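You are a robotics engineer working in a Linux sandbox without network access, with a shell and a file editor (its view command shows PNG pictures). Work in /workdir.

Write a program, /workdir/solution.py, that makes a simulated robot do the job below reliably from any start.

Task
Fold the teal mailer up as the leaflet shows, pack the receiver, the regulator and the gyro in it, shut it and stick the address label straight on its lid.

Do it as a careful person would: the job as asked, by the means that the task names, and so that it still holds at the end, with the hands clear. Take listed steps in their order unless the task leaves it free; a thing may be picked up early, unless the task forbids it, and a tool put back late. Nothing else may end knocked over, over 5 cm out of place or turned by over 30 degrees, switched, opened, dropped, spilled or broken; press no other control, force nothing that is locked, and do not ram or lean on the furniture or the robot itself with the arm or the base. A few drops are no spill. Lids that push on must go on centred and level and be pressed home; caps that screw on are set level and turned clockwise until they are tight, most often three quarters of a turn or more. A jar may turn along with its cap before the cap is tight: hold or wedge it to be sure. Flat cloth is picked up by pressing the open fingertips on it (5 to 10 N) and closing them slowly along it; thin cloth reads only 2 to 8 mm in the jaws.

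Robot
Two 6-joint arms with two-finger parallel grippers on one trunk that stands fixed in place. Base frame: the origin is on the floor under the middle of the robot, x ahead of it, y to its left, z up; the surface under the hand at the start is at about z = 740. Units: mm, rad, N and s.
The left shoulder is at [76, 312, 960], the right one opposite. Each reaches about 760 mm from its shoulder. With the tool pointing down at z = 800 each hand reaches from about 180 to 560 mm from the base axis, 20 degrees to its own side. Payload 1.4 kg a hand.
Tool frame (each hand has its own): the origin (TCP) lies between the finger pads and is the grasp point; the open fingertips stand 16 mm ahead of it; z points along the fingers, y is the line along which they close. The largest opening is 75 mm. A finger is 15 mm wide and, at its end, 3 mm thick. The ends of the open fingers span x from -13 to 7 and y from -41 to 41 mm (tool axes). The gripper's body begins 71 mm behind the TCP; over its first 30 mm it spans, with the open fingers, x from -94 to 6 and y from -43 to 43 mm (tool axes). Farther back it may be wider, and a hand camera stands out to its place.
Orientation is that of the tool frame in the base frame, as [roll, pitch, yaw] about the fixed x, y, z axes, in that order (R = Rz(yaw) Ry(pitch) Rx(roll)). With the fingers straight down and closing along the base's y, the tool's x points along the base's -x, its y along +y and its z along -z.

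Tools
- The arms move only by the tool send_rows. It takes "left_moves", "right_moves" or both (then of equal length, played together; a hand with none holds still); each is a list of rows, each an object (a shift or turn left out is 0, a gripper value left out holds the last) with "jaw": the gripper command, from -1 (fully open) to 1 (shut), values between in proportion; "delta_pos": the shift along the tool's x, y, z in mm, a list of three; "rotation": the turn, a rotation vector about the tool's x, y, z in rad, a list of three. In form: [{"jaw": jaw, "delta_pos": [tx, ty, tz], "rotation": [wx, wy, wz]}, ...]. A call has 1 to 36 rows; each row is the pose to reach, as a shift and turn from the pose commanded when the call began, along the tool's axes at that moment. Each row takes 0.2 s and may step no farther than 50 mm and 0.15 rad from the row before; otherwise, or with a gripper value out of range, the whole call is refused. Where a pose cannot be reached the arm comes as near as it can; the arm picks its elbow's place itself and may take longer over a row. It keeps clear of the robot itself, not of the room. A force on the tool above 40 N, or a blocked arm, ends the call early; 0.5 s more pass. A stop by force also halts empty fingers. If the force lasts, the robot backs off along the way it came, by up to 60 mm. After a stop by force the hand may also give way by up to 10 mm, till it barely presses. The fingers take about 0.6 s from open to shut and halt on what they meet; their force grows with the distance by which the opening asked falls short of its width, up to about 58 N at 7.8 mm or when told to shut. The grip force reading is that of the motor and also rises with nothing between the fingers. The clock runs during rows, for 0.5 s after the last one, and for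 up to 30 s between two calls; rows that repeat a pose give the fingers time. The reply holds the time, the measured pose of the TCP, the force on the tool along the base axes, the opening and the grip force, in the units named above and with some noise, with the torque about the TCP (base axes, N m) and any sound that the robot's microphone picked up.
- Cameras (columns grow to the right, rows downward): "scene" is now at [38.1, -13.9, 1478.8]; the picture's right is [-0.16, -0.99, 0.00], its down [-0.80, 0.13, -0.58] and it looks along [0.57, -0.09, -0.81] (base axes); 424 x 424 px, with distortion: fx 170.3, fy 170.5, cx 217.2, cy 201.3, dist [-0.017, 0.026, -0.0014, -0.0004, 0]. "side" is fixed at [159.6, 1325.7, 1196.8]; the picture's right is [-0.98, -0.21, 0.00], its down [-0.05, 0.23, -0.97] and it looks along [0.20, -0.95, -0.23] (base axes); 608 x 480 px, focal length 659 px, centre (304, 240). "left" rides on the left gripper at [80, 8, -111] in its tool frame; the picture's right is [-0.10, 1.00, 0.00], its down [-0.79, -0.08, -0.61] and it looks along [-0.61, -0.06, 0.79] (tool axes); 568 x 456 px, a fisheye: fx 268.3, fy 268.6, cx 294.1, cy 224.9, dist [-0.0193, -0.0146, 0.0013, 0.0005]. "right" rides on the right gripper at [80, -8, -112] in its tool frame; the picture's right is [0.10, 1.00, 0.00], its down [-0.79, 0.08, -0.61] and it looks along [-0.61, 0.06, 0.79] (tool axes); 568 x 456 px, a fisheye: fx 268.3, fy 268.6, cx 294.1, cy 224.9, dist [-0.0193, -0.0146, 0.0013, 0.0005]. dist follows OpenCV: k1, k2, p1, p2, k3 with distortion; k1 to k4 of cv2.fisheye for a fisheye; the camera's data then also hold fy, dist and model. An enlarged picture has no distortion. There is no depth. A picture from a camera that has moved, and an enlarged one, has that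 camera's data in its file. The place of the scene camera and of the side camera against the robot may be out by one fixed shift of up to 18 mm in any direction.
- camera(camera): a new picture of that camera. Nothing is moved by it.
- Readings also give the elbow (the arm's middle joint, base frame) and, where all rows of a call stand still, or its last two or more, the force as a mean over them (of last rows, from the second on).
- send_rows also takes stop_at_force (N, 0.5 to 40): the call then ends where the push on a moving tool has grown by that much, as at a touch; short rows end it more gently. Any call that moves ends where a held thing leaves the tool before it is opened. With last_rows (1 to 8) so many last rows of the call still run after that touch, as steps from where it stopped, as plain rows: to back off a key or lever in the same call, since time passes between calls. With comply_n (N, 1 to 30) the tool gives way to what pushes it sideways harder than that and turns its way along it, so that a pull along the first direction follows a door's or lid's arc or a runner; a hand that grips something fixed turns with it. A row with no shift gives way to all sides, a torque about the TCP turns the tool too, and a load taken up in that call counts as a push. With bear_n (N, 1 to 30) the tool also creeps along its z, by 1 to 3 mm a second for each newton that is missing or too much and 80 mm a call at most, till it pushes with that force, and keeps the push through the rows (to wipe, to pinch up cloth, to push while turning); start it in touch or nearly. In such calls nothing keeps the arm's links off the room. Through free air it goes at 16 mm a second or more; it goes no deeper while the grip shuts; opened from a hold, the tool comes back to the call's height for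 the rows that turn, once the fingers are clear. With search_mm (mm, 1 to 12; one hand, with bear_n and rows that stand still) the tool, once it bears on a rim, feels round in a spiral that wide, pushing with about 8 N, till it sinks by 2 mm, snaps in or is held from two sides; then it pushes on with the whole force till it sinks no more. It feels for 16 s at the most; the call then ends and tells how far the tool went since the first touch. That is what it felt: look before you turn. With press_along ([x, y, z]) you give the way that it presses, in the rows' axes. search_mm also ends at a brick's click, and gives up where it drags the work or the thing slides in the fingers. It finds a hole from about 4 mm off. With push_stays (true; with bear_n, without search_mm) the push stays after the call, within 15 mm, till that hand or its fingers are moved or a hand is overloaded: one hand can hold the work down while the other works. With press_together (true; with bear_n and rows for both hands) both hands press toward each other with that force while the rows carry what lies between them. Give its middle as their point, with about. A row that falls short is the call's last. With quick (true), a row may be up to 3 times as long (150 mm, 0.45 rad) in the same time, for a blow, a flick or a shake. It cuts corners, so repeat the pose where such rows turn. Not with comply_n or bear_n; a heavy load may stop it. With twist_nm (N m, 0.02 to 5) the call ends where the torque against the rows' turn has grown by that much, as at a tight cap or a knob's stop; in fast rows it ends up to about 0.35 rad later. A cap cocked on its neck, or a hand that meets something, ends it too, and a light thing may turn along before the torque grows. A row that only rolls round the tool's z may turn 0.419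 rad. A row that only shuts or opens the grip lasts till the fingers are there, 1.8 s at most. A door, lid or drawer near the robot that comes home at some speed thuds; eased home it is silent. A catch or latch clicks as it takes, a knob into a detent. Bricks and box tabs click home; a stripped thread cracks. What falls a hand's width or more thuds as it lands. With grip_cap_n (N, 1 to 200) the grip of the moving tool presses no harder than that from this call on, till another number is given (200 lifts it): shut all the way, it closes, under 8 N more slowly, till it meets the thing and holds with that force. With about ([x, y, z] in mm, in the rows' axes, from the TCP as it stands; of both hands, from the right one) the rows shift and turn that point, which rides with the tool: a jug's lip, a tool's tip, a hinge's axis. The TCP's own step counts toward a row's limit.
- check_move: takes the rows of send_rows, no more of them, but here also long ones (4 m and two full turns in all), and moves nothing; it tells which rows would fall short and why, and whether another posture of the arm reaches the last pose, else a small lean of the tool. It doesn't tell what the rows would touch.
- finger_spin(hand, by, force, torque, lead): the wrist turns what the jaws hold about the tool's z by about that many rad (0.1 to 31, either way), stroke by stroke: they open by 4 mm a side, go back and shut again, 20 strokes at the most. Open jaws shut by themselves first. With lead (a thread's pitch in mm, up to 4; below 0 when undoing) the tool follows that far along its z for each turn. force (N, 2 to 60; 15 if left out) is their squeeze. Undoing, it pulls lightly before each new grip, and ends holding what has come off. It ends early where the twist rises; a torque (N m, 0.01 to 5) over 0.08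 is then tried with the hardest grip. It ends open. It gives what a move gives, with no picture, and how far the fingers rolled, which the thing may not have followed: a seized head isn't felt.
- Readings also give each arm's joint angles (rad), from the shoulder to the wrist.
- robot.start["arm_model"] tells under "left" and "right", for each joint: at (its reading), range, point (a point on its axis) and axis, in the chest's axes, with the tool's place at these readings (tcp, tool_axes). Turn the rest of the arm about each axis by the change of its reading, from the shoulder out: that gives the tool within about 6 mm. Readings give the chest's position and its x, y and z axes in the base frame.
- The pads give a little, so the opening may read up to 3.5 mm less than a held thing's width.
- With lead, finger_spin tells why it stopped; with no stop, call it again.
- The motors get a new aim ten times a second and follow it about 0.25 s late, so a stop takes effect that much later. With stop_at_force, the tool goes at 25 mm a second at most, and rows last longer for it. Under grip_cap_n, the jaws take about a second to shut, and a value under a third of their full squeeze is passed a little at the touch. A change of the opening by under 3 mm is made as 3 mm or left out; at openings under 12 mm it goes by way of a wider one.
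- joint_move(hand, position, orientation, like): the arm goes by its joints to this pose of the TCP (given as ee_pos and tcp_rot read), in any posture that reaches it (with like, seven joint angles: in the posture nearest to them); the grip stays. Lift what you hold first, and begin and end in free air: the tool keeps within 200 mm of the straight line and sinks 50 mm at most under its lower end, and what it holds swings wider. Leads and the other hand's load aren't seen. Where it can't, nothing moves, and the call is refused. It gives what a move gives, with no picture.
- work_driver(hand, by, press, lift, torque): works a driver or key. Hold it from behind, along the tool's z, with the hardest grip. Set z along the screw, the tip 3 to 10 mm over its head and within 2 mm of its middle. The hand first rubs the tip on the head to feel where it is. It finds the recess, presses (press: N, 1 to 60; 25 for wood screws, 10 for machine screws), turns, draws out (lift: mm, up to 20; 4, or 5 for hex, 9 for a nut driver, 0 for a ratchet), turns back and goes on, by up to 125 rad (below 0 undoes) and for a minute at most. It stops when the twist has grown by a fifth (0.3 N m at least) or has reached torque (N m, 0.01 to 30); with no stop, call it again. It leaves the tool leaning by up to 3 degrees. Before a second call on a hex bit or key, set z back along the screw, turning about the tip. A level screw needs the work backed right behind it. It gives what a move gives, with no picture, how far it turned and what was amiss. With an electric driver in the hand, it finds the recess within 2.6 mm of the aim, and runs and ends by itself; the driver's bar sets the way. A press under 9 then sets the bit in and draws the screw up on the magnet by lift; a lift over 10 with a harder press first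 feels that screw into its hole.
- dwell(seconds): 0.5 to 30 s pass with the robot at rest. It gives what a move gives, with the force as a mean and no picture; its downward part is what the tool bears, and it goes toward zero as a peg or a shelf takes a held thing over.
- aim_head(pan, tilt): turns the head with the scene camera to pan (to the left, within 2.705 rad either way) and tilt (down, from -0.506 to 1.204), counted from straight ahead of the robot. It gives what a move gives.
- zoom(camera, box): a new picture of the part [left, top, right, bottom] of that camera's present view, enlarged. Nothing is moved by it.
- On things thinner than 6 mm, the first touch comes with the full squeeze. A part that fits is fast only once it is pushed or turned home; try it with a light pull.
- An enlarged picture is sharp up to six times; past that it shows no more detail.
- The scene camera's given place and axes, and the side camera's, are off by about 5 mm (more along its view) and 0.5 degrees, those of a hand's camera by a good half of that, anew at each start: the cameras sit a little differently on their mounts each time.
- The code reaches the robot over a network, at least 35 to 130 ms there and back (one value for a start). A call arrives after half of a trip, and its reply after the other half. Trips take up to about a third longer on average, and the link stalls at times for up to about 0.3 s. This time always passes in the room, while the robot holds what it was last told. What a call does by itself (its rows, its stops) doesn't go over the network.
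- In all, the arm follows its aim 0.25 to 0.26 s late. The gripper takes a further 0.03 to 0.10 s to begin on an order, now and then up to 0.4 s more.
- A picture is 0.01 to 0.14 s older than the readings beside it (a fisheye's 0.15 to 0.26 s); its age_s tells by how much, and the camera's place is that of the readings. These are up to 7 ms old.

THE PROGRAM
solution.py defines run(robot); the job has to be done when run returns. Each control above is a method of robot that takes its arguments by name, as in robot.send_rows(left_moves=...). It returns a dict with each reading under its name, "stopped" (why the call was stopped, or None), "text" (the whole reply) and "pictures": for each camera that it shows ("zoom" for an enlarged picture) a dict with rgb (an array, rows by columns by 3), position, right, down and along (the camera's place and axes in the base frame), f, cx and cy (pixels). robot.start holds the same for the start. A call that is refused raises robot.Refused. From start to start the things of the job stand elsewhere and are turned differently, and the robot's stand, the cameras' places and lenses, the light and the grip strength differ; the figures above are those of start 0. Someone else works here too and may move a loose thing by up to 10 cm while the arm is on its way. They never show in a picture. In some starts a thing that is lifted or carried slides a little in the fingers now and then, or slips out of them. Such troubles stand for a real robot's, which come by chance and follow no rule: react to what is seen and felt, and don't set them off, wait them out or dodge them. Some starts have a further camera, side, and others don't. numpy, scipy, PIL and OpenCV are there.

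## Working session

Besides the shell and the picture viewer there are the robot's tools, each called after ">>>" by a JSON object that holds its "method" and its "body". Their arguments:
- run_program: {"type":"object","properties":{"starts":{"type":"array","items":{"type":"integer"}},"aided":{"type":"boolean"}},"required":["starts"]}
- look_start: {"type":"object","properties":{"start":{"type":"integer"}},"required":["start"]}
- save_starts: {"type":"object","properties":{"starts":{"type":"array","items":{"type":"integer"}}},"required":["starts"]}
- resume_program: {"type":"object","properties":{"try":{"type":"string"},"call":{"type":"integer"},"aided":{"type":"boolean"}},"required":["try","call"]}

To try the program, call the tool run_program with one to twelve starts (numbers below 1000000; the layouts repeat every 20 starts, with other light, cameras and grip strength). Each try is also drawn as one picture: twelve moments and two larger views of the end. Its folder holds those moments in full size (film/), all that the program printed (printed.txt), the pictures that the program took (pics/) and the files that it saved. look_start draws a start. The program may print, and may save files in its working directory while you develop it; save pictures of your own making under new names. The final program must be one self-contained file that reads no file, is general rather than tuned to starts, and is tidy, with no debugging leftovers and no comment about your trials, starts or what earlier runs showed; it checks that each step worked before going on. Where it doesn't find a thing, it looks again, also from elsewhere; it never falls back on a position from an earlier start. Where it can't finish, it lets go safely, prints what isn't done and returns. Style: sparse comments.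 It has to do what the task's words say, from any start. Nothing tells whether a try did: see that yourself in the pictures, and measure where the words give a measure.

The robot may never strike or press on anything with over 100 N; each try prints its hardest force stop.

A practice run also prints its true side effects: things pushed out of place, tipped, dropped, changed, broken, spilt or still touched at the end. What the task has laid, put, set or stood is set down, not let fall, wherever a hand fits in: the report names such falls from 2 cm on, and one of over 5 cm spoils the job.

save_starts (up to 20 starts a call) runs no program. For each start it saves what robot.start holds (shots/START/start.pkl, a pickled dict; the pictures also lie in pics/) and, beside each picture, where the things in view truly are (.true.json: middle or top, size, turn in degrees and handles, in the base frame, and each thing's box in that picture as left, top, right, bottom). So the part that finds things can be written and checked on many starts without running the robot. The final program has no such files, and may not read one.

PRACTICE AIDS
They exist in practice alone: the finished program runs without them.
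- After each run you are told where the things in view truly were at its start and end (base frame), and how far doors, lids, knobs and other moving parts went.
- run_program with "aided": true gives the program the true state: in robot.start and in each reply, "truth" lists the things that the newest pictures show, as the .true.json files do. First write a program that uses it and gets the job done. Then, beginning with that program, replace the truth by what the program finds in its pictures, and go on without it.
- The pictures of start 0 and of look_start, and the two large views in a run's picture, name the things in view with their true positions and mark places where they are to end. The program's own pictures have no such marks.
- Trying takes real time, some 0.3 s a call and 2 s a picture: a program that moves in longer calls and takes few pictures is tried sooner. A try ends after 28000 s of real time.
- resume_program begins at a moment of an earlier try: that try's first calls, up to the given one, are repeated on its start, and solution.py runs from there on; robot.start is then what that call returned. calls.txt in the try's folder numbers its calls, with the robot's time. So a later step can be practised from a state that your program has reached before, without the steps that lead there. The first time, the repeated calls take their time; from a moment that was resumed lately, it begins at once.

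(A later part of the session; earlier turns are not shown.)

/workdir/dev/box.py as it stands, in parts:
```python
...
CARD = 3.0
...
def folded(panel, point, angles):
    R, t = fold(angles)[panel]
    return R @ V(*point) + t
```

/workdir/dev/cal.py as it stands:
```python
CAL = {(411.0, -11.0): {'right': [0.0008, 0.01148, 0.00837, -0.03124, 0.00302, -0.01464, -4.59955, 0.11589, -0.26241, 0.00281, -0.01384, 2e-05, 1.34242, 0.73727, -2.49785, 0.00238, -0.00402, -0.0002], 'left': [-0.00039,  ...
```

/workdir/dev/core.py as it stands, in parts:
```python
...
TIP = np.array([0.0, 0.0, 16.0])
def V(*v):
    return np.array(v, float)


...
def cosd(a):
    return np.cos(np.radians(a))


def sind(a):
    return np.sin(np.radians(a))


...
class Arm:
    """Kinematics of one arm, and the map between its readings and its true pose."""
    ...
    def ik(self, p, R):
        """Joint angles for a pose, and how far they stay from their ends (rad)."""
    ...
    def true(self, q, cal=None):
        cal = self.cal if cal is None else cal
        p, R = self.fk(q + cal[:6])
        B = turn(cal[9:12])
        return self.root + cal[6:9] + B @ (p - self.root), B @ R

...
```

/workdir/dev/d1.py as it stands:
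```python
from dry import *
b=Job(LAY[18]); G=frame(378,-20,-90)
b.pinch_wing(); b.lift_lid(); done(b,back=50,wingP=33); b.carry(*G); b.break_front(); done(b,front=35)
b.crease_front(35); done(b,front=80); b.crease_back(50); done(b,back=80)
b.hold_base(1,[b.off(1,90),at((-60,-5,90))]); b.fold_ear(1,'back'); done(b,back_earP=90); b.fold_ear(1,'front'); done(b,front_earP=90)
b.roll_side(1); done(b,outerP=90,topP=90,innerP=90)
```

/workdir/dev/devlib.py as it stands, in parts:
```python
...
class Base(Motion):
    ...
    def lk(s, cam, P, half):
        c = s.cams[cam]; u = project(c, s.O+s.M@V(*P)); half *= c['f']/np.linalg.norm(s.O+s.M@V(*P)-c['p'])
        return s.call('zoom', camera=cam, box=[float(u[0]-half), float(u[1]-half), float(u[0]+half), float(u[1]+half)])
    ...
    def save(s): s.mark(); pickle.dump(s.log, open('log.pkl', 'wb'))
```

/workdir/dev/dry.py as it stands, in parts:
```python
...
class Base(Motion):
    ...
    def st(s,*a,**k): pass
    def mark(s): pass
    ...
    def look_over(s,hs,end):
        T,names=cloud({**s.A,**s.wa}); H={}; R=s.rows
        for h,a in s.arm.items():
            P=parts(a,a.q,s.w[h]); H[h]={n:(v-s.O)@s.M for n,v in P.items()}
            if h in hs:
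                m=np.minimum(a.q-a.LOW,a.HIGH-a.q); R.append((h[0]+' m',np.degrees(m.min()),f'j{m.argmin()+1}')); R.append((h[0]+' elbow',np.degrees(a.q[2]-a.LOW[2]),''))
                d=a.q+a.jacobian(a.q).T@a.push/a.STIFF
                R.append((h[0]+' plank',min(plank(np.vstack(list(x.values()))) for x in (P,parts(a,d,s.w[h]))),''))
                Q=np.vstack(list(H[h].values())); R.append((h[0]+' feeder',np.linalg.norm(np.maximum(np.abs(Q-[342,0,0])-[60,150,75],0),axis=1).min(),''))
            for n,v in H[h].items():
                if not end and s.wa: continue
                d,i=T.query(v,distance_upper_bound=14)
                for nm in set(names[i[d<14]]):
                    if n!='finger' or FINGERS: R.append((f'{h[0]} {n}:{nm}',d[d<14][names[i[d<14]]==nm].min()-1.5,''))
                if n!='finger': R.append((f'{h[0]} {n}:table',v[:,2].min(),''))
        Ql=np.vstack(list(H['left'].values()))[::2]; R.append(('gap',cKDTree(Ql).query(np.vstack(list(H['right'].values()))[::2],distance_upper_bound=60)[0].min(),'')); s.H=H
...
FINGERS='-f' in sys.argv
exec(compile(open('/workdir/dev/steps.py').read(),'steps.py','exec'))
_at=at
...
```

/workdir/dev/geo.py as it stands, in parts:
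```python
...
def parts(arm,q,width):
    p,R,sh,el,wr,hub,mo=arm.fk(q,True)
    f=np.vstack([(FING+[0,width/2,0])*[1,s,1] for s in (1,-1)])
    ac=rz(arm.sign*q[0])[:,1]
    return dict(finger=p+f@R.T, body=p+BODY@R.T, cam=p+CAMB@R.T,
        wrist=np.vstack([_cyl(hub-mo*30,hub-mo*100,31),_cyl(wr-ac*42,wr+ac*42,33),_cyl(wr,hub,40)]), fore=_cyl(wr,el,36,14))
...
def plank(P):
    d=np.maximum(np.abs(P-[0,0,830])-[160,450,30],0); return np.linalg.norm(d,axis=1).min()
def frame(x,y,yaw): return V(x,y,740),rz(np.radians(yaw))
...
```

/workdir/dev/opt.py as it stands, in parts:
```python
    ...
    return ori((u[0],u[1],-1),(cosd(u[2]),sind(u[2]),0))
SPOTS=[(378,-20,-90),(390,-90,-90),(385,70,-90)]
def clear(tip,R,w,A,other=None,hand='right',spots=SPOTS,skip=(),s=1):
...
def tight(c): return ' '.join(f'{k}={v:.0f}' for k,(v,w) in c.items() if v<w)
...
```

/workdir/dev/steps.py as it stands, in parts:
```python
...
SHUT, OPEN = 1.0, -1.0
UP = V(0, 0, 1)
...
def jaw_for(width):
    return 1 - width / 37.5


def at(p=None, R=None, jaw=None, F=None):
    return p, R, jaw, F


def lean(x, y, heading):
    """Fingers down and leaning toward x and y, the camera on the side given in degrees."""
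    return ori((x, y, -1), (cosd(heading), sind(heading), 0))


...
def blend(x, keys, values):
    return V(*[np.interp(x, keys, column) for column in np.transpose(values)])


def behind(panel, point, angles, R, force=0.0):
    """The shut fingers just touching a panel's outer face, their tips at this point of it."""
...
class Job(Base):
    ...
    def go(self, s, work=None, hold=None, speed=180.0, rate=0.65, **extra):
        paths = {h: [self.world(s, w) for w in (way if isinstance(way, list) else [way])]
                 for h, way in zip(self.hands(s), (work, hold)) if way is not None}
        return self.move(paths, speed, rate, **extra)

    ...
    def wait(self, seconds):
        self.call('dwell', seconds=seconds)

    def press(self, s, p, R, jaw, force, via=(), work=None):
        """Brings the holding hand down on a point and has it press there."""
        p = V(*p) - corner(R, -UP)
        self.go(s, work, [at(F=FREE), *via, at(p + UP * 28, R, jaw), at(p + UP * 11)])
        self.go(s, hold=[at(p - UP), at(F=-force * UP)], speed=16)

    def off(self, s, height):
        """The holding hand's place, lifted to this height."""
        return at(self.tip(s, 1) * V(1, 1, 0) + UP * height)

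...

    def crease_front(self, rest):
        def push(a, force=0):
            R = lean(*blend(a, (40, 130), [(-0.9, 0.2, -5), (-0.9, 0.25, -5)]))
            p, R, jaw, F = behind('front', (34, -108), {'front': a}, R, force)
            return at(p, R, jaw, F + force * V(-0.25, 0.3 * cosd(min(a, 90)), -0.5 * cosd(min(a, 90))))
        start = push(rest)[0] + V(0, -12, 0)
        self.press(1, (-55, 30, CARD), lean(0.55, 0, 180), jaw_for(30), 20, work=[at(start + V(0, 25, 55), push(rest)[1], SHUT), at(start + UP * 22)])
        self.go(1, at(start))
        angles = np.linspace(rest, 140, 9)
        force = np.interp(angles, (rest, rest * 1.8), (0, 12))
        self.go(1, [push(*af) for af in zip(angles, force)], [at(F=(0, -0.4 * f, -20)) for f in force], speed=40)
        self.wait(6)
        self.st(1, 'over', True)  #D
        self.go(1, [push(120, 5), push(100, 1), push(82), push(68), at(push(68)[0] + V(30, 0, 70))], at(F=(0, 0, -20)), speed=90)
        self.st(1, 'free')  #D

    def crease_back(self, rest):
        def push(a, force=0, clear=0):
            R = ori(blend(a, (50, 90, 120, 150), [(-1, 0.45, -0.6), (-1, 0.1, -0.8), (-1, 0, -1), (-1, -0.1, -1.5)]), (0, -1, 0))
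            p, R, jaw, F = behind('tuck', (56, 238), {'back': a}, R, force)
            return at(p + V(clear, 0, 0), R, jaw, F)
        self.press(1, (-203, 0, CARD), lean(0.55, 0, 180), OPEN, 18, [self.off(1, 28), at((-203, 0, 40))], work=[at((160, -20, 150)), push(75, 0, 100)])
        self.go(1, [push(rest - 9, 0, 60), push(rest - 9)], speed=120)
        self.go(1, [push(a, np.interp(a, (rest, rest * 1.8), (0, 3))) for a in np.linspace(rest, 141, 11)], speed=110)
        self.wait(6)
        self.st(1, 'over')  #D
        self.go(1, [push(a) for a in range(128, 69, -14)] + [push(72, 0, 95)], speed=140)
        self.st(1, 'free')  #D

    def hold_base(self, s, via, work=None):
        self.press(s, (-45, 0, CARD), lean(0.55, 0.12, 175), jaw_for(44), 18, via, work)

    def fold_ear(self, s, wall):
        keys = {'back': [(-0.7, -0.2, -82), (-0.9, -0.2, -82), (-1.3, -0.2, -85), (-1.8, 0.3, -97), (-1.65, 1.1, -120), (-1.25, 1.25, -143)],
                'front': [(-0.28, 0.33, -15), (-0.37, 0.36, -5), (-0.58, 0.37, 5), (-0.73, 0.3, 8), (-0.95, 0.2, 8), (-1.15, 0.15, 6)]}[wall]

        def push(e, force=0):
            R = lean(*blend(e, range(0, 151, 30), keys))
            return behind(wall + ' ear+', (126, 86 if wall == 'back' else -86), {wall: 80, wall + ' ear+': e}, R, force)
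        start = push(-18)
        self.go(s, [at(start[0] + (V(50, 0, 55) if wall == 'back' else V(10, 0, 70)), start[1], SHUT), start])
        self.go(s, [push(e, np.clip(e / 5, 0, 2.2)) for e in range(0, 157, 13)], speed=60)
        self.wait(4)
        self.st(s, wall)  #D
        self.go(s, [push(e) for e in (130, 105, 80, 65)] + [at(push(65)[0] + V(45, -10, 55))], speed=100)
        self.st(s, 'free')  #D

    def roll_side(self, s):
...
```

>>> {"method": "run_program", "body": {"starts": [18], "aided": true}}

```text
start 18: the program ran to its end; ended at 162 s after 52 calls; force stops 1, the hardest at 40 N; side effects: ml box is still touched; picture: runs/037_start18/film.png
truly, at the start (base frame, mm): teal mailer middle [311.0, -14.0, 741.0], turned -72.0 degrees; receiver middle [422.0, 374.0, 752.0], turned -10.0 degrees; teal mailer inside top [315.0, -13.0, 743.0], turned -72.0 degrees; regulator middle [412.0, 300.0, 753.0], turned -3.0 degrees; gyro middle [432.0, 449.0, 752.0], turned -1.0 degrees; address label middle [358.0, -368.0, 815.0], turned -70.0 degrees; teal mailer front wall middle [227.0, -40.0, 741.0], turned to 0.0 degrees (shut 90.0, open 0.0); sunscreen middle [265.0, 585.0, 781.0], turned -100.0 degrees; teal mailer right front ear middle [263.0, -150.0, 741.0], turned to -0.0 degrees (shut 90.0, open 0.0); teal mailer right outer wall middle [349.0, -133.0, 741.0], turned to -0.0 degrees (shut 90.0, open 0.0); teal mailer right wall top middle [359.0, -166.0, 741.0], turned to 0.0 degrees (shut 90.0, open 0.0); teal mailer back wall middle [395.0, 13.0, 741.0], turned to -0.0 degrees (shut 90.0, open 0.0); teal mailer left front ear middle [194.0, 69.0, 741.0], turned to -0.0 degrees (shut 90.0, open 0.0);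 teal mailer right back ear middle [428.0, -97.0, 741.0], turned to 0.0 degrees (shut 90.0, open 0.0); teal mailer left outer wall middle [273.0, 105.0, 741.0], turned to -0.0 degrees (shut 90.0, open 0.0); teal mailer right inner wall middle [370.0, -199.0, 741.0], turned to 0.0 degrees (shut 90.0, open 0.0)
truly, at the end (base frame, mm): teal mailer middle [379.0, -7.0, 741.0], turned -94.0 degrees; receiver middle [422.0, 374.0, 752.0], turned -10.0 degrees; teal mailer inside top [383.0, -7.0, 743.0], turned -94.0 degrees; regulator middle [412.0, 300.0, 753.0], turned -3.0 degrees; gyro middle [432.0, 449.0, 752.0], turned -1.0 degrees; address label middle [358.0, -368.0, 815.0], turned -70.0 degrees; teal mailer left outer wall middle [388.0, 118.0, 742.0], turned to 0.1 degrees (shut 90.0, open 0.0); teal mailer front wall middle [299.0, -1.0, 762.0], turned to 40.6 degrees (shut 90.0, open 0.0); teal mailer back wall middle [452.0, -12.0, 769.0], turned to 59.4 degrees (shut 90.0, open 0.0); teal mailer left front ear middle [308.0, 113.0, 761.0], turned to 0.1 degrees (shut 90.0, open 0.0); teal mailer left back ear middle [460.0, 103.0, 767.0], turned to -1.2 degrees (shut 90.0, open 0.0); teal mailer right front ear middle [291.0, -116.0, 761.0], turned to -1.4 degrees (shut 90.0, open 0.0); teal mailer left wall top middle [391.0, 153.0, 742.0], turned to -0.3 degrees (shut 90.0, open 0.0); teal mailer right wall top middle [368.0, -166.0, 742.0], turned to -0.0 degrees (shut 90.0, open 0.0); teal mailer right inner wall middle [365.0, -201.0, 742.0], turned to -0.0 degrees (shut 90.0, open 0.0); teal mailer right outer wall middle [370.0, -132.0, 742.0], turned to 0.0 degrees (shut 90.0, open 0.0)
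truly, parts that move: teal mailer front wall turns from 90 (shut) to 0 (open) degrees: 0 at the start, 0 to 62 on the way, 40.6 at the end; teal mailer right front ear turns from 90 (shut) to 0 (open) degrees: -0 at the start, -3.1 to -0 on the way, -1.4 at the end; teal mailer right outer wall turns from 90 (shut) to 0 (open) degrees: -0 at the start, -0 to 2.7 on the way, 0 at the end; teal mailer right wall top turns from 90 (shut) to 0 (open) degrees: 0 at the start, 0 to 0 on the way, -0 at the end; teal mailer back wall turns from 90 (shut) to 0 (open) degrees: -0 at the start, -0 to 82 on the way, 59.4 at the end; teal mailer left front ear turns from 90 (shut) to 0 (open) degrees: -0 at the start, -0 to 0.1 on the way, 0.1 at the end; teal mailer right back ear turns from 90 (shut) to 0 (open) degrees: 0 at the start, -1.2 to 143 on the way, 82.3 at the end; teal mailer left outer wall turns from 90 (shut) to 0 (open) degrees: -0 at the start, -0 to 2.3 on the way, 0.1 at the end
[6] pried  r 87,179,35 d -1,4,11 F 9,-4,5 w61 box 0,0,2 0 Rw=37
[7] free  r 114,182,50 d -3,1,1 F 0,5,0 w60 box 0,0,2 0 Rw=16
[9] pinch  r 99,183,27 d 1,3,-2 F 1,-2,-1 w3 box 0,0,2 0 Rw=55
[14] top  r 106,35,118 d -3,6,5 F 2,3,0 w3 box 1,-1,1 -2 Rw=50 B=82 L=3
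[16] rest  r 103,109,107 d -3,9,4 F 1,-2,1 w3 box -5,2,1 -3 Rw=54 B=46 L=6
[17] carried  r 99,106,108 d 1,12,4 F 0,1,0 w3 box -14,-1,1 -4 Rw=51 B=47 L=4
[18] look  r 99,106,108 d 1,12,4 F 0,1,0 w3 box -14,-1,1 -4 Rw=51 B=47 L=4
MARK 18
[22] top  r 116,-63,201 d -5,2,2 F 1,2,-1 w3 box 0,-29,52 0 t62 Rw=31 F=62 Ro=2 B=49
[26] free  r 172,-43,146 d -2,3,4 F 0,-1,2 box 0,2,1 0 F=26
[27] look  r 172,-43,146 d -2,3,4 F 0,-1,2 box 0,2,1 0 F=26
MARK 27
[30]  ! stopped in row 1 (right hand): the force on the tool passed its limit at 40 N (the readings are from after the stop); the commanded pose is now the measured one
[32] over  r 47,1,32 d -13,-22,8 F 0,-1,1 l -48,18,0 d 0,9,5 F 0,3,22 w30 box 1,1,1 0 B=38 F=45
[33] free  r 64,-85,116 d 0,1,0 F -1,0,-2 box 1,1,1 0 B=38 F=45
[34] look  r 64,-85,116 d 0,1,0 F -1,0,-2 box 1,1,1 0 B=38 F=45
MARK 34
[39] over  r 61,-91,115 d -5,10,6 F 1,2,1 box 0,-1,2 0 Rw=30 Lbe=-3 L=11
[40] free  r 151,135,164 d 0,0,3 F -1,-2,-1 box 0,-1,2 0 Rw=30
[41] look  r 151,135,164 d 0,0,3 F -1,-2,-1 box 0,-1,2 0 Rw=30
MARK 41
[46] back  r 61,48,34 d -2,-5,0 F 1,-1,0 box 0,0,1 0 Rbe=143 B=59 F=45 Rw=30
[47] free  r 155,19,89 d 0,2,2 F 0,0,-1 box 0,0,1 0 F=45 B=59 Rbe=82 Rw=30
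[50] front  r 62,-59,26 d -2,20,9 F 0,1,1 box 0,0,1 0 F=41 B=59 Rbe=82
[51] free  r 160,-46,90 d 0,2,1 F -1,0,-1 box 0,0,1 0 F=41 B=59
[52] look  r 160,-46,90 d 0,2,1 F -1,0,-1 box 0,0,1 0 F=41 B=59
MARK 52
MARK 52
```

```bash
cd /workdir; sed -n 24,36p runs/037_start18/calls.txt | cut -c1-200; ls runs/037_start18/film runs/037_start18/pics; cat mont; cat dev/lg.py; python3 - <<'EOF'
import pickle,numpy as np
np.set_printoptions(precision=1,suppress=True,linewidth=200)
L=pickle.load(open('runs/037_start18/log.pkl','rb'))
for i in range(26,32):
    n,k,r=L[i]
    if 'right_ee_pos' in r: print(i+1,n,{a:len(b) for a,b in k.items() if 'moves' in a},r['clock'],r['right_ee_pos'],r['right_force'],r['right_joint angles'],r['left_ee_pos'],r['left_force'])
EOF
```

```text
24 68.5 s send_rows
25 72.1 s send_rows
26 74.4 s send_rows
27 74.5 s zoom
28 77.7 s send_rows
29 81.0 s send_rows
30 82.1 s send_rows
31 88.7 s send_rows
32 95.2 s dwell
33 98.6 s send_rows
34 98.6 s zoom
35 105.7 s send_rows
36 108.9 s send_rows
runs/037_start18/film:
00_0s.png
01_12s.png
02_28s.png
03_44s.png
04_59s.png
05_72s.png
06_78s.png
07_95s.png
08_116s.png
09_131s.png
10_148s.png
11_162s.png

runs/037_start18/pics:
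000_left.json
000_left.png
000_right.json
000_right.png
000_scene.json
000_scene.png
000_side.json
000_side.png
014_zoom.json
014_zoom.png
025_zoom.json
025_zoom.png
037_zoom.json
037_zoom.png
047_zoom.json
047_zoom.png
057_zoom.json
057_zoom.png
072_zoom.json
072_zoom.png
#!/usr/bin/env python3
import sys,glob
from PIL import Image, ImageDraw
# mont run cols size n1 n2 ...   (numbers of pics, or all)
run=sorted(glob.glob(f'/workdir/runs/{int(sys.argv[1]):03d}_*'))[0] if sys.argv[1].isdigit() else sys.argv[1]
cols=int(sys.argv[2]); W=int(sys.argv[3]); fs=[]
for a in sys.argv[4:] or ['all']:
    if a=='all': fs+=[f for f in sorted(glob.glob(run+'/pics/*.png')) if '/000_' not in f]
    elif '-' in a and a.replace('-','').isdigit():
        lo,hi=map(int,a.split('-'))
        for n in range(lo,hi+1): fs+=sorted(glob.glob(run+f'/pics/{n:03d}_*.png'))
    elif a.isdigit(): fs+=sorted(glob.glob(run+f'/pics/{int(a):03d}_*.png'))
    else: fs+=sorted(glob.glob(run+'/'+a))
ims=[Image.open(f).convert('RGB') for f in fs]
ims=[m.resize((W,int(m.size[1]*W/m.size[0])),Image.LANCZOS) for m in ims]
H=max(m.size[1] for m in ims); rows=(len(ims)+cols-1)//cols
o=Image.new('RGB',(W*min(cols,len(ims)),H*rows))
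for i,(m,f) in enumerate(zip(ims,fs)):
    ImageDraw.Draw(m).text((3,3),f.split('/')[-1][:-4],fill=(255,0,0)); o.paste(m,((i%cols)*W,(i//cols)*H))
o.save('/workdir/pics/a.png'); print(o.size,len(ims))
import pickle,sys,glob,numpy as np
np.set_printoptions(precision=1,suppress=True,linewidth=200)
L=pickle.load(open(glob.glob(f'/workdir/runs/{int(sys.argv[1]):03d}_*')[0]+'/log.pkl','rb'))
for i,(n,k,r) in enumerate(L,1):
    if int(sys.argv[2])<=i<=int(sys.argv[3]) and 'left_ee_pos' in r: print(i,r['clock'],*[f"{h[0]}{len(k.get(h+'_moves',[]))} {r[h+'_ee_pos']} {np.degrees(r[h+'_joint angles'])[[1,3,4,5]]} F{r[h+'_force']}" for h in ('left','right')])
28 send_rows {'right_moves': 13, 'left_moves': 13} 77.7 [234.5, -38.0, 787.7] [-0.2, -0.8, 0.2] [0.895, 0.204, 0.0, 2.744, -0.555, 1.288, -0.461] [415.3, 40.2, 773.8] [0.1, 0.3, 1.9]
29 send_rows {'left_moves': 14} 81.0 [234.3, -38.1, 787.6] [1.2, 0.1, 0.2] [0.895, 0.204, 0.0, 2.744, -0.555, 1.288, -0.461] [410.0, 42.9, 757.3] [-0.5, -0.6, 20.5]
30 send_rows {'right_moves': 1} 82.1 [235.6, -37.8, 768.1] [0.8, -1.0, -0.9] [0.897, 0.323, 0.0, 2.756, -0.693, 1.295, -0.461] [413.2, 38.1, 762.2] [-0.5, -0.7, 0.9]
31 send_rows {'right_moves': 30, 'left_moves': 30} 88.7 [366.5, -55.2, 795.2] [-2.6, -0.9, 1.2] [0.606, 0.368, 0.0, 2.417, -0.367, 1.237, -0.737] [404.4, 38.9, 756.6] [3.0, -1.0, 22.2]
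32 dwell {} 95.2 [366.9, -55.1, 795.4] [-0.9, -0.4, 1.1] [0.606, 0.368, 0.0, 2.417, -0.367, 1.237, -0.737] [404.3, 39.0, 756.6] [2.7, -0.5, 22.3]
```

View /workdir/runs/037_start18/film.png

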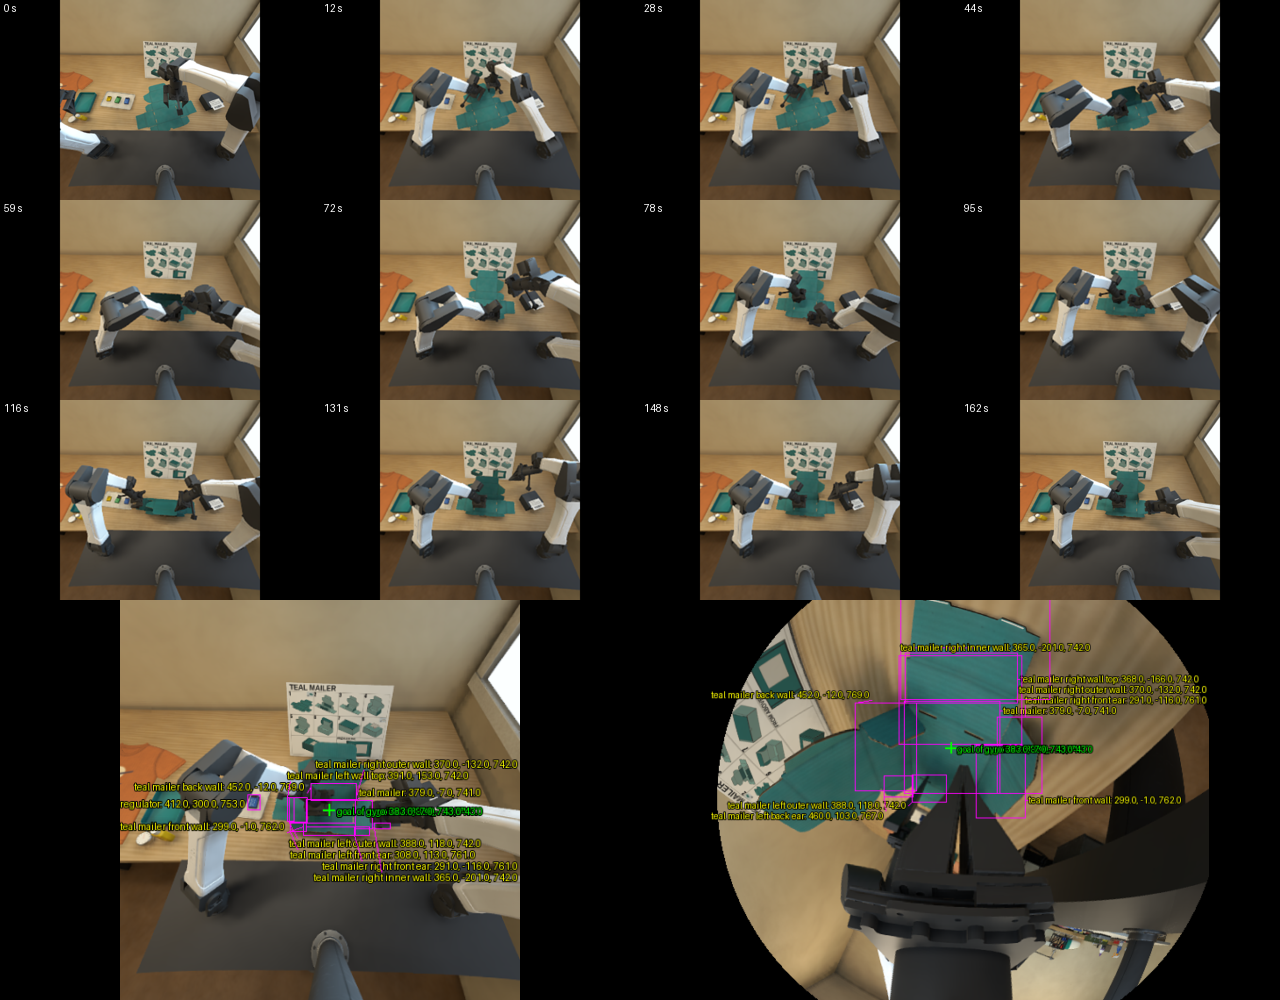

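```bash
cd /workdir; python3 - <<'EOF'
from PIL import Image
a=Image.open('runs/037_start18/film/08_116s.png'); print(a.size); W=a.size[0]
b=Image.open('runs/037_start18/film/07_95s.png')
c=Image.open('runs/037_start18/pics/057_zoom.png')
box=tuple(int(W*v) for v in (.22,.3,.78,.72))
o=Image.new('RGB',(1260,360)); o.paste(b.crop(box).resize((450,338)),(0,0)); o.paste(a.crop(box).resize((450,338)),(450,0)); o.paste(c.resize((360,360)),(900,0)); o.save('pics/a.png')
import pickle
L=pickle.load(open('runs/037_start18/log.pkl','rb'))
for i in range(34,42):
    print(i+1,[(t['name'][12:],t.get('now'),t['centre']) for t in L[i][2].get('truth',[]) if t['name'][12:] in('lid','back wall','tuck flap','left back ear')])
EOF
```

```text
(640, 400)
35 [('left back ear', 0.1, [468.0, 102.0, 760.0]), ('lid', 0.2, [529.0, -17.0, 814.0])]
36 [('left back ear', 0.1, [468.0, 102.0, 760.0]), ('lid', 0.1, [529.0, -17.0, 813.0])]
37 [('tuck flap', 0.1, [596.0, -20.0, 863.0]), ('lid', 0.1, [530.0, -16.0, 814.0]), ('left back ear', 0.1, [468.0, 102.0, 759.0]), ('back wall', 36.8, [461.0, -12.0, 762.0])]
38 [('tuck flap', 0.4, [275.0, 1.0, 860.0]), ('left back ear', -0.9, [423.0, 105.0, 763.0]), ('lid', 11.6, [345.0, -4.0, 815.0])]
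39 [('tuck flap', 0.4, [275.0, 1.0, 860.0]), ('left back ear', -2.6, [423.0, 105.0, 763.0]), ('lid', 10.7, [344.0, -4.0, 815.0])]
40 [('left back ear', -1.2, [451.0, 103.0, 771.0]), ('tuck flap', 0.4, [477.0, -14.0, 938.0])]
41 [('left back ear', -1.2, [451.0, 103.0, 771.0]), ('tuck flap', 0.4, [477.0, -14.0, 938.0])]
42 [('back wall', 77.1, [443.0, -11.0, 772.0]), ('left back ear', -1.2, [451.0, 103.0, 771.0]), ('lid', 1.3, [461.0, -13.0, 857.0])]
```

View /workdir/pics/a.png

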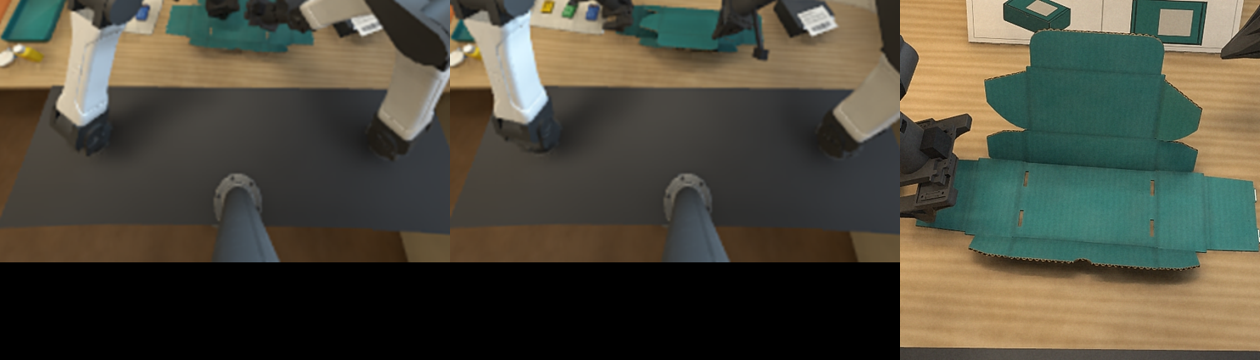

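```bash
cd /workdir; python3 - <<'EOF'
import pickle,sys
sys.path.insert(0,'dev')
exec(open('dev/geo.py').read()); exec(open('dev/cal.py').read())
L=pickle.load(open('runs/037_start18/log.pkl','rb'))
T={}
for n,k,r in L:
    for t in r.get('truth',[]): T.setdefault(t['name'],t)
for n,t in T.items():
    if 'left' not in n and 'mailer' in n: print({k:v for k,v in t.items() if k not in('box','centre')})
a=Arm('right'); a.cal=V(*CAL[(311.,-14.)]['right'])
O,M=frame(379,-7,-94)
for i in (28,29):
    r=L[i][2]; q=a.ik(V(*r['right_ee_pos']),Rotation.from_euler('xyz',r['right_tcp_rot']).as_matrix())[0]; p,R=a.true(q); print(M.T@(p+R@TIP-O), M.T@R[:,2], plank(np.vstack(list(parts(a,q,0).values()))),{n:v[:,2].min().round()-740 for n,v in parts(a,q,0).items()})
print(L[29][1])
EOF
```

```text
{'name': 'teal mailer', 'size': [186.0, 113.0, 3.0], 'yaw': -72.0, 'tilt': 0, 'foot_top_z': [740.0, 743.0]}
{'name': 'teal mailer inside', 'top': [315.0, -13.0, 743.0], 'size': [142.0, 86.0], 'yaw': -72.0}
{'name': 'teal mailer right lid wing', 'handles': [[527.0, -80.0, 741.0]], 'moves': 'turns', 'axis': [-0.95, -0.3, 0.0], 'pivot': [500.0, -40.0, 741.0], 'now': 0.0, 'shut_open': [90.0, 0.0]}
{'name': 'teal mailer lid', 'moves': 'turns', 'axis': [0.3, -0.95, 0.0], 'pivot': [425.0, 22.0, 741.0], 'now': -0.0, 'shut_open': [90.0, 0.0]}
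{'name': 'teal mailer back wall', 'moves': 'turns', 'axis': [0.3, -0.95, 0.0], 'pivot': [365.0, 3.0, 741.0], 'now': -0.0, 'shut_open': [90.0, 0.0]}
{'name': 'teal mailer right back ear', 'handles': [[430.0, -117.0, 741.0]], 'moves': 'turns', 'axis': [-0.95, -0.3, 0.0], 'pivot': [423.0, -73.0, 741.0], 'now': 0.0, 'shut_open': [90.0, 0.0]}
{'name': 'teal mailer tuck flap', 'handles': [[575.0, 70.0, 741.0]], 'moves': 'turns', 'axis': [0.3, -0.95, 0.0], 'pivot': [529.0, 55.0, 741.0], 'now': -0.0, 'shut_open': [90.0, 0.0]}
{'name': 'teal mailer right outer wall', 'moves': 'turns', 'axis': [-0.95, -0.3, 0.0], 'pivot': [339.0, -103.0, 741.0], 'now': -0.0, 'shut_open': [90.0, 0.0]}
{'name': 'teal mailer right wall top', 'moves': 'turns', 'axis': [-0.95, -0.3, 0.0], 'pivot': [358.0, -163.0, 741.0], 'now': 0.0, 'shut_open': [90.0, 0.0]}
{'name': 'teal mailer front wall', 'moves': 'turns', 'axis': [-0.3, 0.95, 0.0], 'pivot': [257.0, -31.0, 742.0], 'now': 0.0, 'shut_open': [90.0, 0.0]}
{'name': 'teal mailer right front ear', 'handles': [[286.0, -135.0, 742.0]], 'moves': 'turns', 'axis': [-1.0, 0.07, 0.0], 'pivot': [283.0, -90.0, 742.0], 'now': 0.0, 'shut_open': [90.0, 0.0]}
{'name': 'teal mailer right inner wall', 'handles': [[358.0, -223.0, 767.0]], 'moves': 'turns', 'axis': [-0.93, 0.06, -0.37], 'pivot': [363.0, -169.0, 765.0], 'now': -0.0, 'shut_open': [90.0, 0.0]}
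[  40.4 -130.5   23.6] [-0.6  0.1 -0.7] 15.52771432765411 {'finger': np.float64(31.0), 'body': np.float64(81.0), 'cam': np.float64(50.0), 'wrist': np.float64(168.0), 'fore': np.float64(235.0)}
[  40.  -129.     4.4] [-0.6  0.2 -0.7] 16.404155872628337 {'finger': np.float64(12.0), 'body': np.float64(61.0), 'cam': np.float64(30.0), 'wrist': np.float64(148.0), 'fore': np.float64(219.0)}
{'right_moves': [{'delta_pos': [15.280157992029663, 2.8418933618645896, 15.010413725788352], 'rotation': [-2.0277615033825558e-05, -4.882401614520177e-06, 1.747339757403523e-05]}]}
```

```bash
cd /workdir/dev; python3 - <<'EOF'
s=open('steps.py').read()
a=s.index('    def crease_front'); b=s.index('    def crease_back')
s=s[:a]+'''    def crease_front(self, rest):
        R = lean(-0.9, 0.08, -4)

        def push(a, force=0, gap=0):
            edge = folded('front', (34, -119.3, 0), {'front': a})
            face = folded('front', (34, -105, 0), {'front': a})
            tip = edge - UP * min(17, edge[2] - 8) if a < 85 else face
            way = V(-0.25, sind(a) + 0.3 * max(cosd(a), 0), min(cosd(a), 0.5 * cosd(a)))
            return at(tip + V(0, 37.5 - gap, 4), R, OPEN, force * way)
        start = push(rest, 0, 11)[0]
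        self.press(1, (-55, 30, CARD), lean(0.55, 0, 180), jaw_for(30), 20, work=[at(start + UP * 60, R, OPEN), at(start + UP * 25)])
        self.go(1, at(start), speed=40)
        angles = np.linspace(rest, 138, 11)
        force = np.interp(angles, (rest, rest * 1.9, 75, 90, 138), (0, 11, 11, 14, 15))
        for af in zip(angles, force):  #D
            self.go(1, push(*af), at(F=(0, -0.4 * af[1], -20)), speed=40)  #D
            self.st(1, af[0].round(), True)  #D
        self.wait(6)
        self.st(1, 'over', True)  #D
        self.go(1, [push(120, 5), push(100, 1), push(84), push(68), at(push(68)[0] + V(30, 0, 60))], at(F=(0, 0, -20)), speed=90)
        self.st(1, 'free')  #D

'''+s[b:]
open('steps.py','w').write(s)
s=open('dry.py').read()
s=s.replace("if n!='finger': R.append((f'{h[0]} {n}:table',v[:,2].min(),''))","R.append((f'{h[0]} {n}:table',v[:,2].min()+(15 if n=='finger' else 0),'') ) if n!='finger' or (h in hs and a.push[2]>-1) else None")
open('dry.py','w').write(s)
EOF
cat > o2.py <<'EOF'
from opt import *
A={'front':80,'back':77,'wing+':33}
keys=[(-0.7, -0.2, -82), (-0.9, -0.2, -82), (-1.3, -0.2, -85), (-1.8, 0.3, -97), (-1.65, 1.1, -120), (-1.25, 1.25, -143)]
for e in range(0,157,13):
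    R=lean(*blend(e,range(0,151,30),keys)); B={**A,'back ear+':e}; p=behind('back ear+',(126,86),{**B,'back':80},R)[0]; print(e,p.round(),tight(clear(p,R,0,B,skip=('back ear+',))))
EOF
python3 o2.py; sed -i 's/378,-20,-90/390,-20,-90/; s/crease_front(35)/crease_front(26)/; s/front=35/front=26,back=40/' d1.py; python3 d1.py | grep -A6 break_f
```

```text
0 [126.  70.  29.] m=22 body:wing+=20
13 [127.  62.  31.] body:wing+=19
26 [126.  53.  32.] body:wing+=20
39 [123.  45.  33.] 
52 [117.  38.  35.] 
65 [110.  32.  36.] 
78 [102.  28.  36.] 
91 [93. 26. 37.] body:wing+=22
104 [85. 26. 37.] body:wing+=21
117 [76. 29. 36.] body:wing+=22
130 [69. 33. 36.] body:wing+=19
143 [63. 37. 35.] body:wing+=16
156 [59. 43. 34.] body:wing+=13
  break_front:138 l finger:table=17
  break_front:139 gap=18 l wrist:lid=8
  break_front:144 l finger:table=17
t 69 {'front': 26, 'back': 40}
  crease_front:158 l finger:table=17
t 99 {'front': 80}
  crease_back:175 l finger:table=17 l body:wing-=6 l body:lid=8 l wrist:tuck=0
  crease_back:175 l finger:table=17
t 126 {'back': 80}
```

```bash
cd /workdir/dev; python3 - <<'EOF'
s=open('steps.py').read()
s=s.replace("""        self.go(s, [push(e, np.clip(e / 5, 0, 2.2)) for e in range(0, 157, 13)], speed=60)
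""","""        self.st(s, 'start')  #D
        for k in range(0, 157, 39):  #D
            self.go(s, [push(e, np.clip(e / 5, 0, 2.2)) for e in range(0, 157, 13) if k - 39 < e <= k], speed=60)
            self.lk('scene', (60, 20, 30), 100); self.st(s, k)  #D
""")
open('steps.py','w').write(s)
EOF
cat > e.py <<'EOF'
def run(robot):
    b = Job(robot)
    def look(P=(0,30,20), half=240):
        b.lk('scene', P, half); b.st(1, 'look'); b.frame(); b.mark()
    b.crease_front(26); look()
    b.crease_back(42); look()
    b.hold_base(1, [b.off(1,90), at((-60,-5,90))]); b.mark(); b.fold_ear(1,'back'); b.fold_ear(1,'front'); look()
    b.save()
EOF
cd ..; ./mk dev/e.py 37 27
```

```text
(no output)
```

>>> {"method": "resume_program", "body": {"try": "037_start18", "call": 27, "aided": true}}

```text
start 18: the program ran to its end; ended at 172 s after 53 calls; force stops 0; side effects: ml box is still touched; picture: runs/038_start18/film.png
truly, at the start (base frame, mm): teal mailer middle [311.0, -14.0, 741.0], turned -72.0 degrees; receiver middle [422.0, 374.0, 752.0], turned -10.0 degrees; teal mailer inside top [315.0, -13.0, 743.0], turned -72.0 degrees; regulator middle [412.0, 300.0, 753.0], turned -3.0 degrees; gyro middle [432.0, 449.0, 752.0], turned -1.0 degrees; address label middle [358.0, -368.0, 815.0], turned -70.0 degrees; teal mailer front wall middle [227.0, -40.0, 741.0], turned to 0.0 degrees (shut 90.0, open 0.0); sunscreen middle [265.0, 585.0, 781.0], turned -100.0 degrees; teal mailer right front ear middle [263.0, -150.0, 741.0], turned to -0.0 degrees (shut 90.0, open 0.0); teal mailer right outer wall middle [349.0, -133.0, 741.0], turned to -0.0 degrees (shut 90.0, open 0.0); teal mailer right wall top middle [359.0, -166.0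, 741.0], turned to 0.0 degrees (shut 90.0, open 0.0); teal mailer back wall middle [395.0, 13.0, 741.0], turned to -0.0 degrees (shut 90.0, open 0.0); teal mailer left front ear middle [194.0, 69.0, 741.0], turned to -0.0 degrees (shut 90.0, open 0.0); teal mailer right back ear middle [428.0, -97.0, 741.0], turned to 0.0 degrees (shut 90.0, open 0.0); teal mailer left outer wall middle [273.0, 105.0, 741.0], turned to -0.0 degrees (shut 90.0, open 0.0); teal mailer right inner wall middle [370.0, -199.0, 741.0], turned to 0.0 degrees (shut 90.0, open 0.0)
truly, at the end (base frame, mm): teal mailer middle [379.0, -6.0, 741.0], turned -94.0 degrees; receiver middle [422.0, 374.0, 752.0], turned -10.0 degrees; teal mailer inside top [383.0, -7.0, 743.0], turned -94.0 degrees; regulator middle [412.0, 300.0, 753.0], turned -3.0 degrees; gyro middle [432.0, 449.0, 752.0], turned -1.0 degrees; address label middle [358.0, -368.0, 815.0], turned -70.0 degrees; teal mailer left outer wall middle [388.0, 118.0, 742.0], turned to 0.1 degrees (shut 90.0, open 0.0); teal mailer back wall middle [451.0, -11.0, 769.0], turned to 61.8 degrees (shut 90.0, open 0.0); teal mailer front wall middle [300.0, -1.0, 763.0], turned to 43.6 degrees (shut 90.0, open 0.0); teal mailer left back ear middle [458.0, 104.0, 768.0], turned to -1.2 degrees (shut 90.0, open 0.0); teal mailer left front ear middle [309.0, 114.0, 762.0], turned to 0.1 degrees (shut 90.0, open 0.0); teal mailer right front ear middle [293.0, -116.0, 762.0], turned to -1.4 degrees (shut 90.0, open 0.0); teal mailer left wall top middle [390.0, 153.0, 742.0], turned to -0.3 degrees (shut 90.0, open 0.0); teal mailer right wall top middle [368.0, -166.0, 742.0], turned to -0.0 degrees (shut 90.0, open 0.0); teal mailer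 right inner wall middle [366.0, -200.0, 742.0], turned to -0.0 degrees (shut 90.0, open 0.0); teal mailer right outer wall middle [371.0, -131.0, 742.0], turned to 0.0 degrees (shut 90.0, open 0.0)
truly, parts that move: teal mailer front wall turns from 90 (shut) to 0 (open) degrees: 0 at the start, 0 to 88.2 on the way, 43.6 at the end; teal mailer right front ear turns from 90 (shut) to 0 (open) degrees: -0 at the start, -3.7 to -0 on the way, -1.4 at the end; teal mailer right outer wall turns from 90 (shut) to 0 (open) degrees: -0 at the start, -0 to 2.7 on the way, 0 at the end; teal mailer right wall top turns from 90 (shut) to 0 (open) degrees: 0 at the start, 0 to 0 on the way, -0 at the end; teal mailer back wall turns from 90 (shut) to 0 (open) degrees: -0 at the start, -0 to 83.6 on the way, 61.8 at the end; teal mailer left front ear turns from 90 (shut) to 0 (open) degrees: -0 at the start, -0 to 0.1 on the way, 0.1 at the end; teal mailer right back ear turns from 90 (shut) to 0 (open) degrees: 0 at the start, -1.2 to 141.5 on the way, 81.5 at the end; teal mailer left outer wall turns from 90 (shut) to 0 (open) degrees: -0 at the start, -0 to 2.3 on the way, 0.1 at the end
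20,0 d 0,10,5 F 0,4,21 w30 box 0,1,1 0 B=37 F=52
[35] 71.0  r 10,42,103 d 24,-83,-56 F 0,-1,-1 w75 l -50,20,0 d 0,10,5 F 0,4,22 w30 box 0,1,1 0 B=37 F=50 Rw=31
[36] 82.0  r 12,61,110 d 22,-91,-60 F 0,0,0 w75 l -49,19,0 d 0,11,5 F 0,5,21 w30 box 0,1,1 0 B=37 F=50 Rw=31
[37] 93.0  r 18,78,113 d 16,-96,-59 F 1,-2,1 w75 l -49,19,0 d 0,11,5 F 0,4,21 w30 box 0,1,1 0 B=37 Rw=31 F=50
[38] 104.0  r 26,80,96 d 8,-89,-43 F 2,-3,0 w75 l -49,19,0 d 0,11,5 F 0,5,21 w30 box 0,1,1 0 B=37 Rw=31 F=50
[39] 116.0  r 34,78,77 d 0,-77,-27 F 1,-2,1 w75 l -49,19,0 d 0,11,5 F 1,3,21 w30 box 0,1,1 0 B=37 Rw=31 F=50
[40] 127.0  r 41,71,55 d -7,-62,-10 F 0,-2,1 w75 l -49,19,0 d 0,11,5 F -1,5,21 w30 box 0,1,1 0 B=37 Rw=31 F=50
[41] 138.0  r 48,57,33 d -14,-41,6 F 0,-2,1 w75 l -49,19,0 d 0,11,5 F 0,6,21 w30 box 0,1,1 0 B=37 Rw=31 F=50
[42] over  r 48,58,33 d -14,-42,6 F 0,-1,0 w75 l -49,19,0 d 0,11,5 F 0,6,21 w30 box 0,0,1 0 B=37 Rw=31 F=50
[43] free  r 66,-45,105 d -2,1,2 F 0,1,-2 w75 box 0,0,1 0 B=37 F=50
[44] look  r 66,-45,105 d -2,1,2 F 0,1,-2 w75 box 0,0,1 0 B=37 F=50
MARK 44
[49] over  r 63,-91,115 d -7,10,6 F -1,2,1 box 0,0,2 0 Rw=30 Lbe=-3 L=11
[50] free  r 153,133,165 d -2,2,2 F -1,-2,1 box 0,0,2 0 Rw=30
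[51] look  r 153,133,165 d -2,2,2 F -1,-2,1 box 0,0,2 0 Rw=30
MARK 51
MARK 53
[54] start  r 121,80,26 d -1,4,1 F 0,-1,2 box 0,0,1 0 B=77 Rw=30 F=50
[56] 0  r 126,68,25 d 0,2,4 F -1,3,-1 box 0,0,1 0 Rbe=6 B=77 Rw=30 F=50
[58] 39  r 121,37,32 d 1,8,2 F 1,3,-2 box 0,0,1 0 Rbe=44 B=84 Rw=30 F=50
[60] 78  r 100,22,36 d 2,6,1 F 0,3,-1 box 0,0,1 0 Rbe=79 B=81 Rw=30 F=50
[62] 117  r 78,27,37 d -2,2,0 F 0,1,0 box 0,0,1 0 Rbe=110 B=72 F=50 Rw=30
[64] 156  r 62,48,36 d -3,-4,-2 F 2,-1,2 box 0,0,1 0 Rbe=141 B=62 F=50 Rw=30
[65] back  r 61,48,35 d -3,-5,-1 F 2,-2,1 box 0,0,1 0 Rbe=142 B=62 F=50 Rw=30
[66] free  r 156,20,90 d -1,2,1 F -1,0,-2 box 0,0,1 0 B=62 F=50 Rbe=82 Rw=30
[67] start  r 127,-80,26 d -4,1,1 F 0,1,0 box 0,0,1 0 Rfe=-4 B=62 F=44
[69] 0  r 129,-75,27 d -3,3,2 F 1,-1,0 box 0,0,1 0 B=62 F=44
[71] 39  r 116,-38,42 d 9,-10,-9 F 0,-1,0 box 0,0,1 0 B=62 F=44 Rbe=82
[73] 78  r 98,-26,43 d 10,-3,-6 F 1,-2,1 box 0,0,1 0 Rbe=82 B=62 F=44
[75] 117  r 77,-35,36 d 4,9,1 F 0,-1,1 box 0,0,1 0 Rbe=82 B=62 F=44
[77] 156  r 65,-59,26 d -4,19,8 F 0,-1,1 box 0,0,1 0 F=44 B=62 Rbe=82
[78] front  r 65,-59,26 d -4,20,8 F 0,1,1 box 0,0,1 0 F=44 B=62 Rbe=82
[79] free  r 163,-48,89 d -3,4,2 F 0,0,0 box 0,0,1 0 B=62 F=44
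[80] look  r 163,-48,89 d -3,4,2 F 0,0,0 box 0,0,1 0 B=62 F=44
MARK 80
MARK 80
```

```bash
cd /workdir; head -8 runs/038_start18/printed.txt; python3 - <<'EOF'
import pickle
L=pickle.load(open('runs/038_start18/log.pkl','rb'))
for i in range(2,9): print(L[i][2]['clock'],L[i][2]['right_force'],L[i][2]['right_joint angles'],len(L[i][1]['right_moves']))
EOF
```

```text
[31] 26.0  r 37,-78,14 d -3,1,1 F -1,-1,1 w75 l -53,23,0 d 3,7,5 F 1,0,22 w30 box 0,0,1 0 F=26 B=38
[32] 37.0  r 27,-55,36 d 7,-15,-11 F 0,-2,-1 w75 l -51,21,0 d 1,9,5 F 1,1,21 w30 box 0,0,1 0 F=51 B=38
[33] 48.0  r 20,-18,60 d 14,-44,-26 F 0,-4,-3 w75 l -50,20,0 d 0,10,5 F 0,3,22 w30 box 0,1,2 0 F=88 B=38
[34] 60.0  r 10,25,94 d 24,-77,-52 F 0,1,-1 w75 l -50,20,0 d 0,10,5 F 0,4,21 w30 box 0,1,1 0 B=37 F=52
[35] 71.0  r 10,42,103 d 24,-83,-56 F 0,-1,-1 w75 l -50,20,0 d 0,10,5 F 0,4,22 w30 box 0,1,1 0 B=37 F=50 Rw=31
[36] 82.0  r 12,61,110 d 22,-91,-60 F 0,0,0 w75 l -49,19,0 d 0,11,5 F 0,5,21 w30 box 0,1,1 0 B=37 F=50 Rw=31
[37] 93.0  r 18,78,113 d 16,-96,-59 F 1,-2,1 w75 l -49,19,0 d 0,11,5 F 0,4,21 w30 box 0,1,1 0 B=37 Rw=31 F=50
[38] 104.0  r 26,80,96 d 8,-89,-43 F 2,-3,0 w75 l -49,19,0 d 0,11,5 F 0,5,21 w30 box 0,1,1 0 B=37 Rw=31 F=50
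82.2 [-0.9, 0.0, 0.9] [0.712, 0.351, 0.0, 2.573, -0.433, 1.103, -0.578] 4
83.3 [-0.6, 0.7, 0.7] [0.682, 0.365, 0.0, 2.525, -0.394, 1.084, -0.607] 2
84.5 [-1.5, 0.1, -1.3] [0.661, 0.316, 0.0, 2.492, -0.382, 1.082, -0.632] 3
85.7 [-3.7, -0.1, -3.1] [0.63, 0.29, 0.0, 2.44, -0.391, 1.121, -0.67] 3
86.6 [0.6, 0.1, -1.3] [0.593, 0.276, 0.0, 2.367, -0.417, 1.138, -0.693] 2
87.6 [-1.1, -0.3, -1.3] [0.569, 0.279, 0.0, 2.327, -0.401, 1.14, -0.726] 2
88.6 [0.0, -0.4, -0.4] [0.543, 0.298, 0.0, 2.272, -0.374, 1.141, -0.756] 2
```

```bash
cd /workdir/dev; python3 - <<'EOF'
s=open('steps.py').read()
s=s.replace("""        self.st(s, 'start')  #D
        for k in range(0, 157, 39):  #D
            self.go(s, [push(e, np.clip(e / 5, 0, 2.2)) for e in range(0, 157, 13) if k - 39 < e <= k], speed=60)
            self.lk('scene', (60, 20, 30), 100); self.st(s, k)  #D
""","""        self.go(s, [push(e, np.interp(e, (0, 150), (0.6, 2.4))) for e in range(0, 157, 13)], speed=60)
""")
s=s.replace("{wall: 80, wall + ' ear+': e}","{wall: np.interp(e, (80, 150), (79, 70)), wall + ' ear+': e}")
s=s.replace("face = folded('front', (34, -105, 0), {'front': a})","face = folded('front', (34, -np.interp(a, (90, 135), (99, 106)), 0), {'front': a})")
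s=s.replace("tip = edge - UP * min(17, edge[2] - 8) if a < 85 else face","tip = edge - UP * min(20, edge[2] - 8) if a < 85 else face")
s=s.replace("way = V(-0.25, sind(a) + 0.3 * max(cosd(a), 0), min(cosd(a), 0.5 * cosd(a)))","way = V(-0.1, sind(max(a, 90)), min(cosd(a), 0.2 * cosd(a)))")
s=s.replace("(rest, rest * 1.9, 75, 90, 138), (0, 11, 11, 14, 15))","(rest, 62, 82, 95, 138), (1, 5, 6.5, 9.5, 14))")
open('steps.py','w').write(s)
EOF
cat > e.py <<'EOF'
def run(robot):
    b = Job(robot)
    def look(P=(0,30,20), half=240):
        b.lk('scene', P, half); b.st(1, 'look'); b.frame(); b.mark()
    b.crease_front(26); look()
    b.crease_back(42); look()
    b.hold_base(1, [b.off(1,90), at((-60,-5,90))]); b.fold_ear(1,'back'); b.fold_ear(1,'front'); look()
    b.roll_side(1); look((60,0,30),130)
    b.save()
EOF
cd ..; ./mk dev/e.py 37 27
```

```text
(no output)
```

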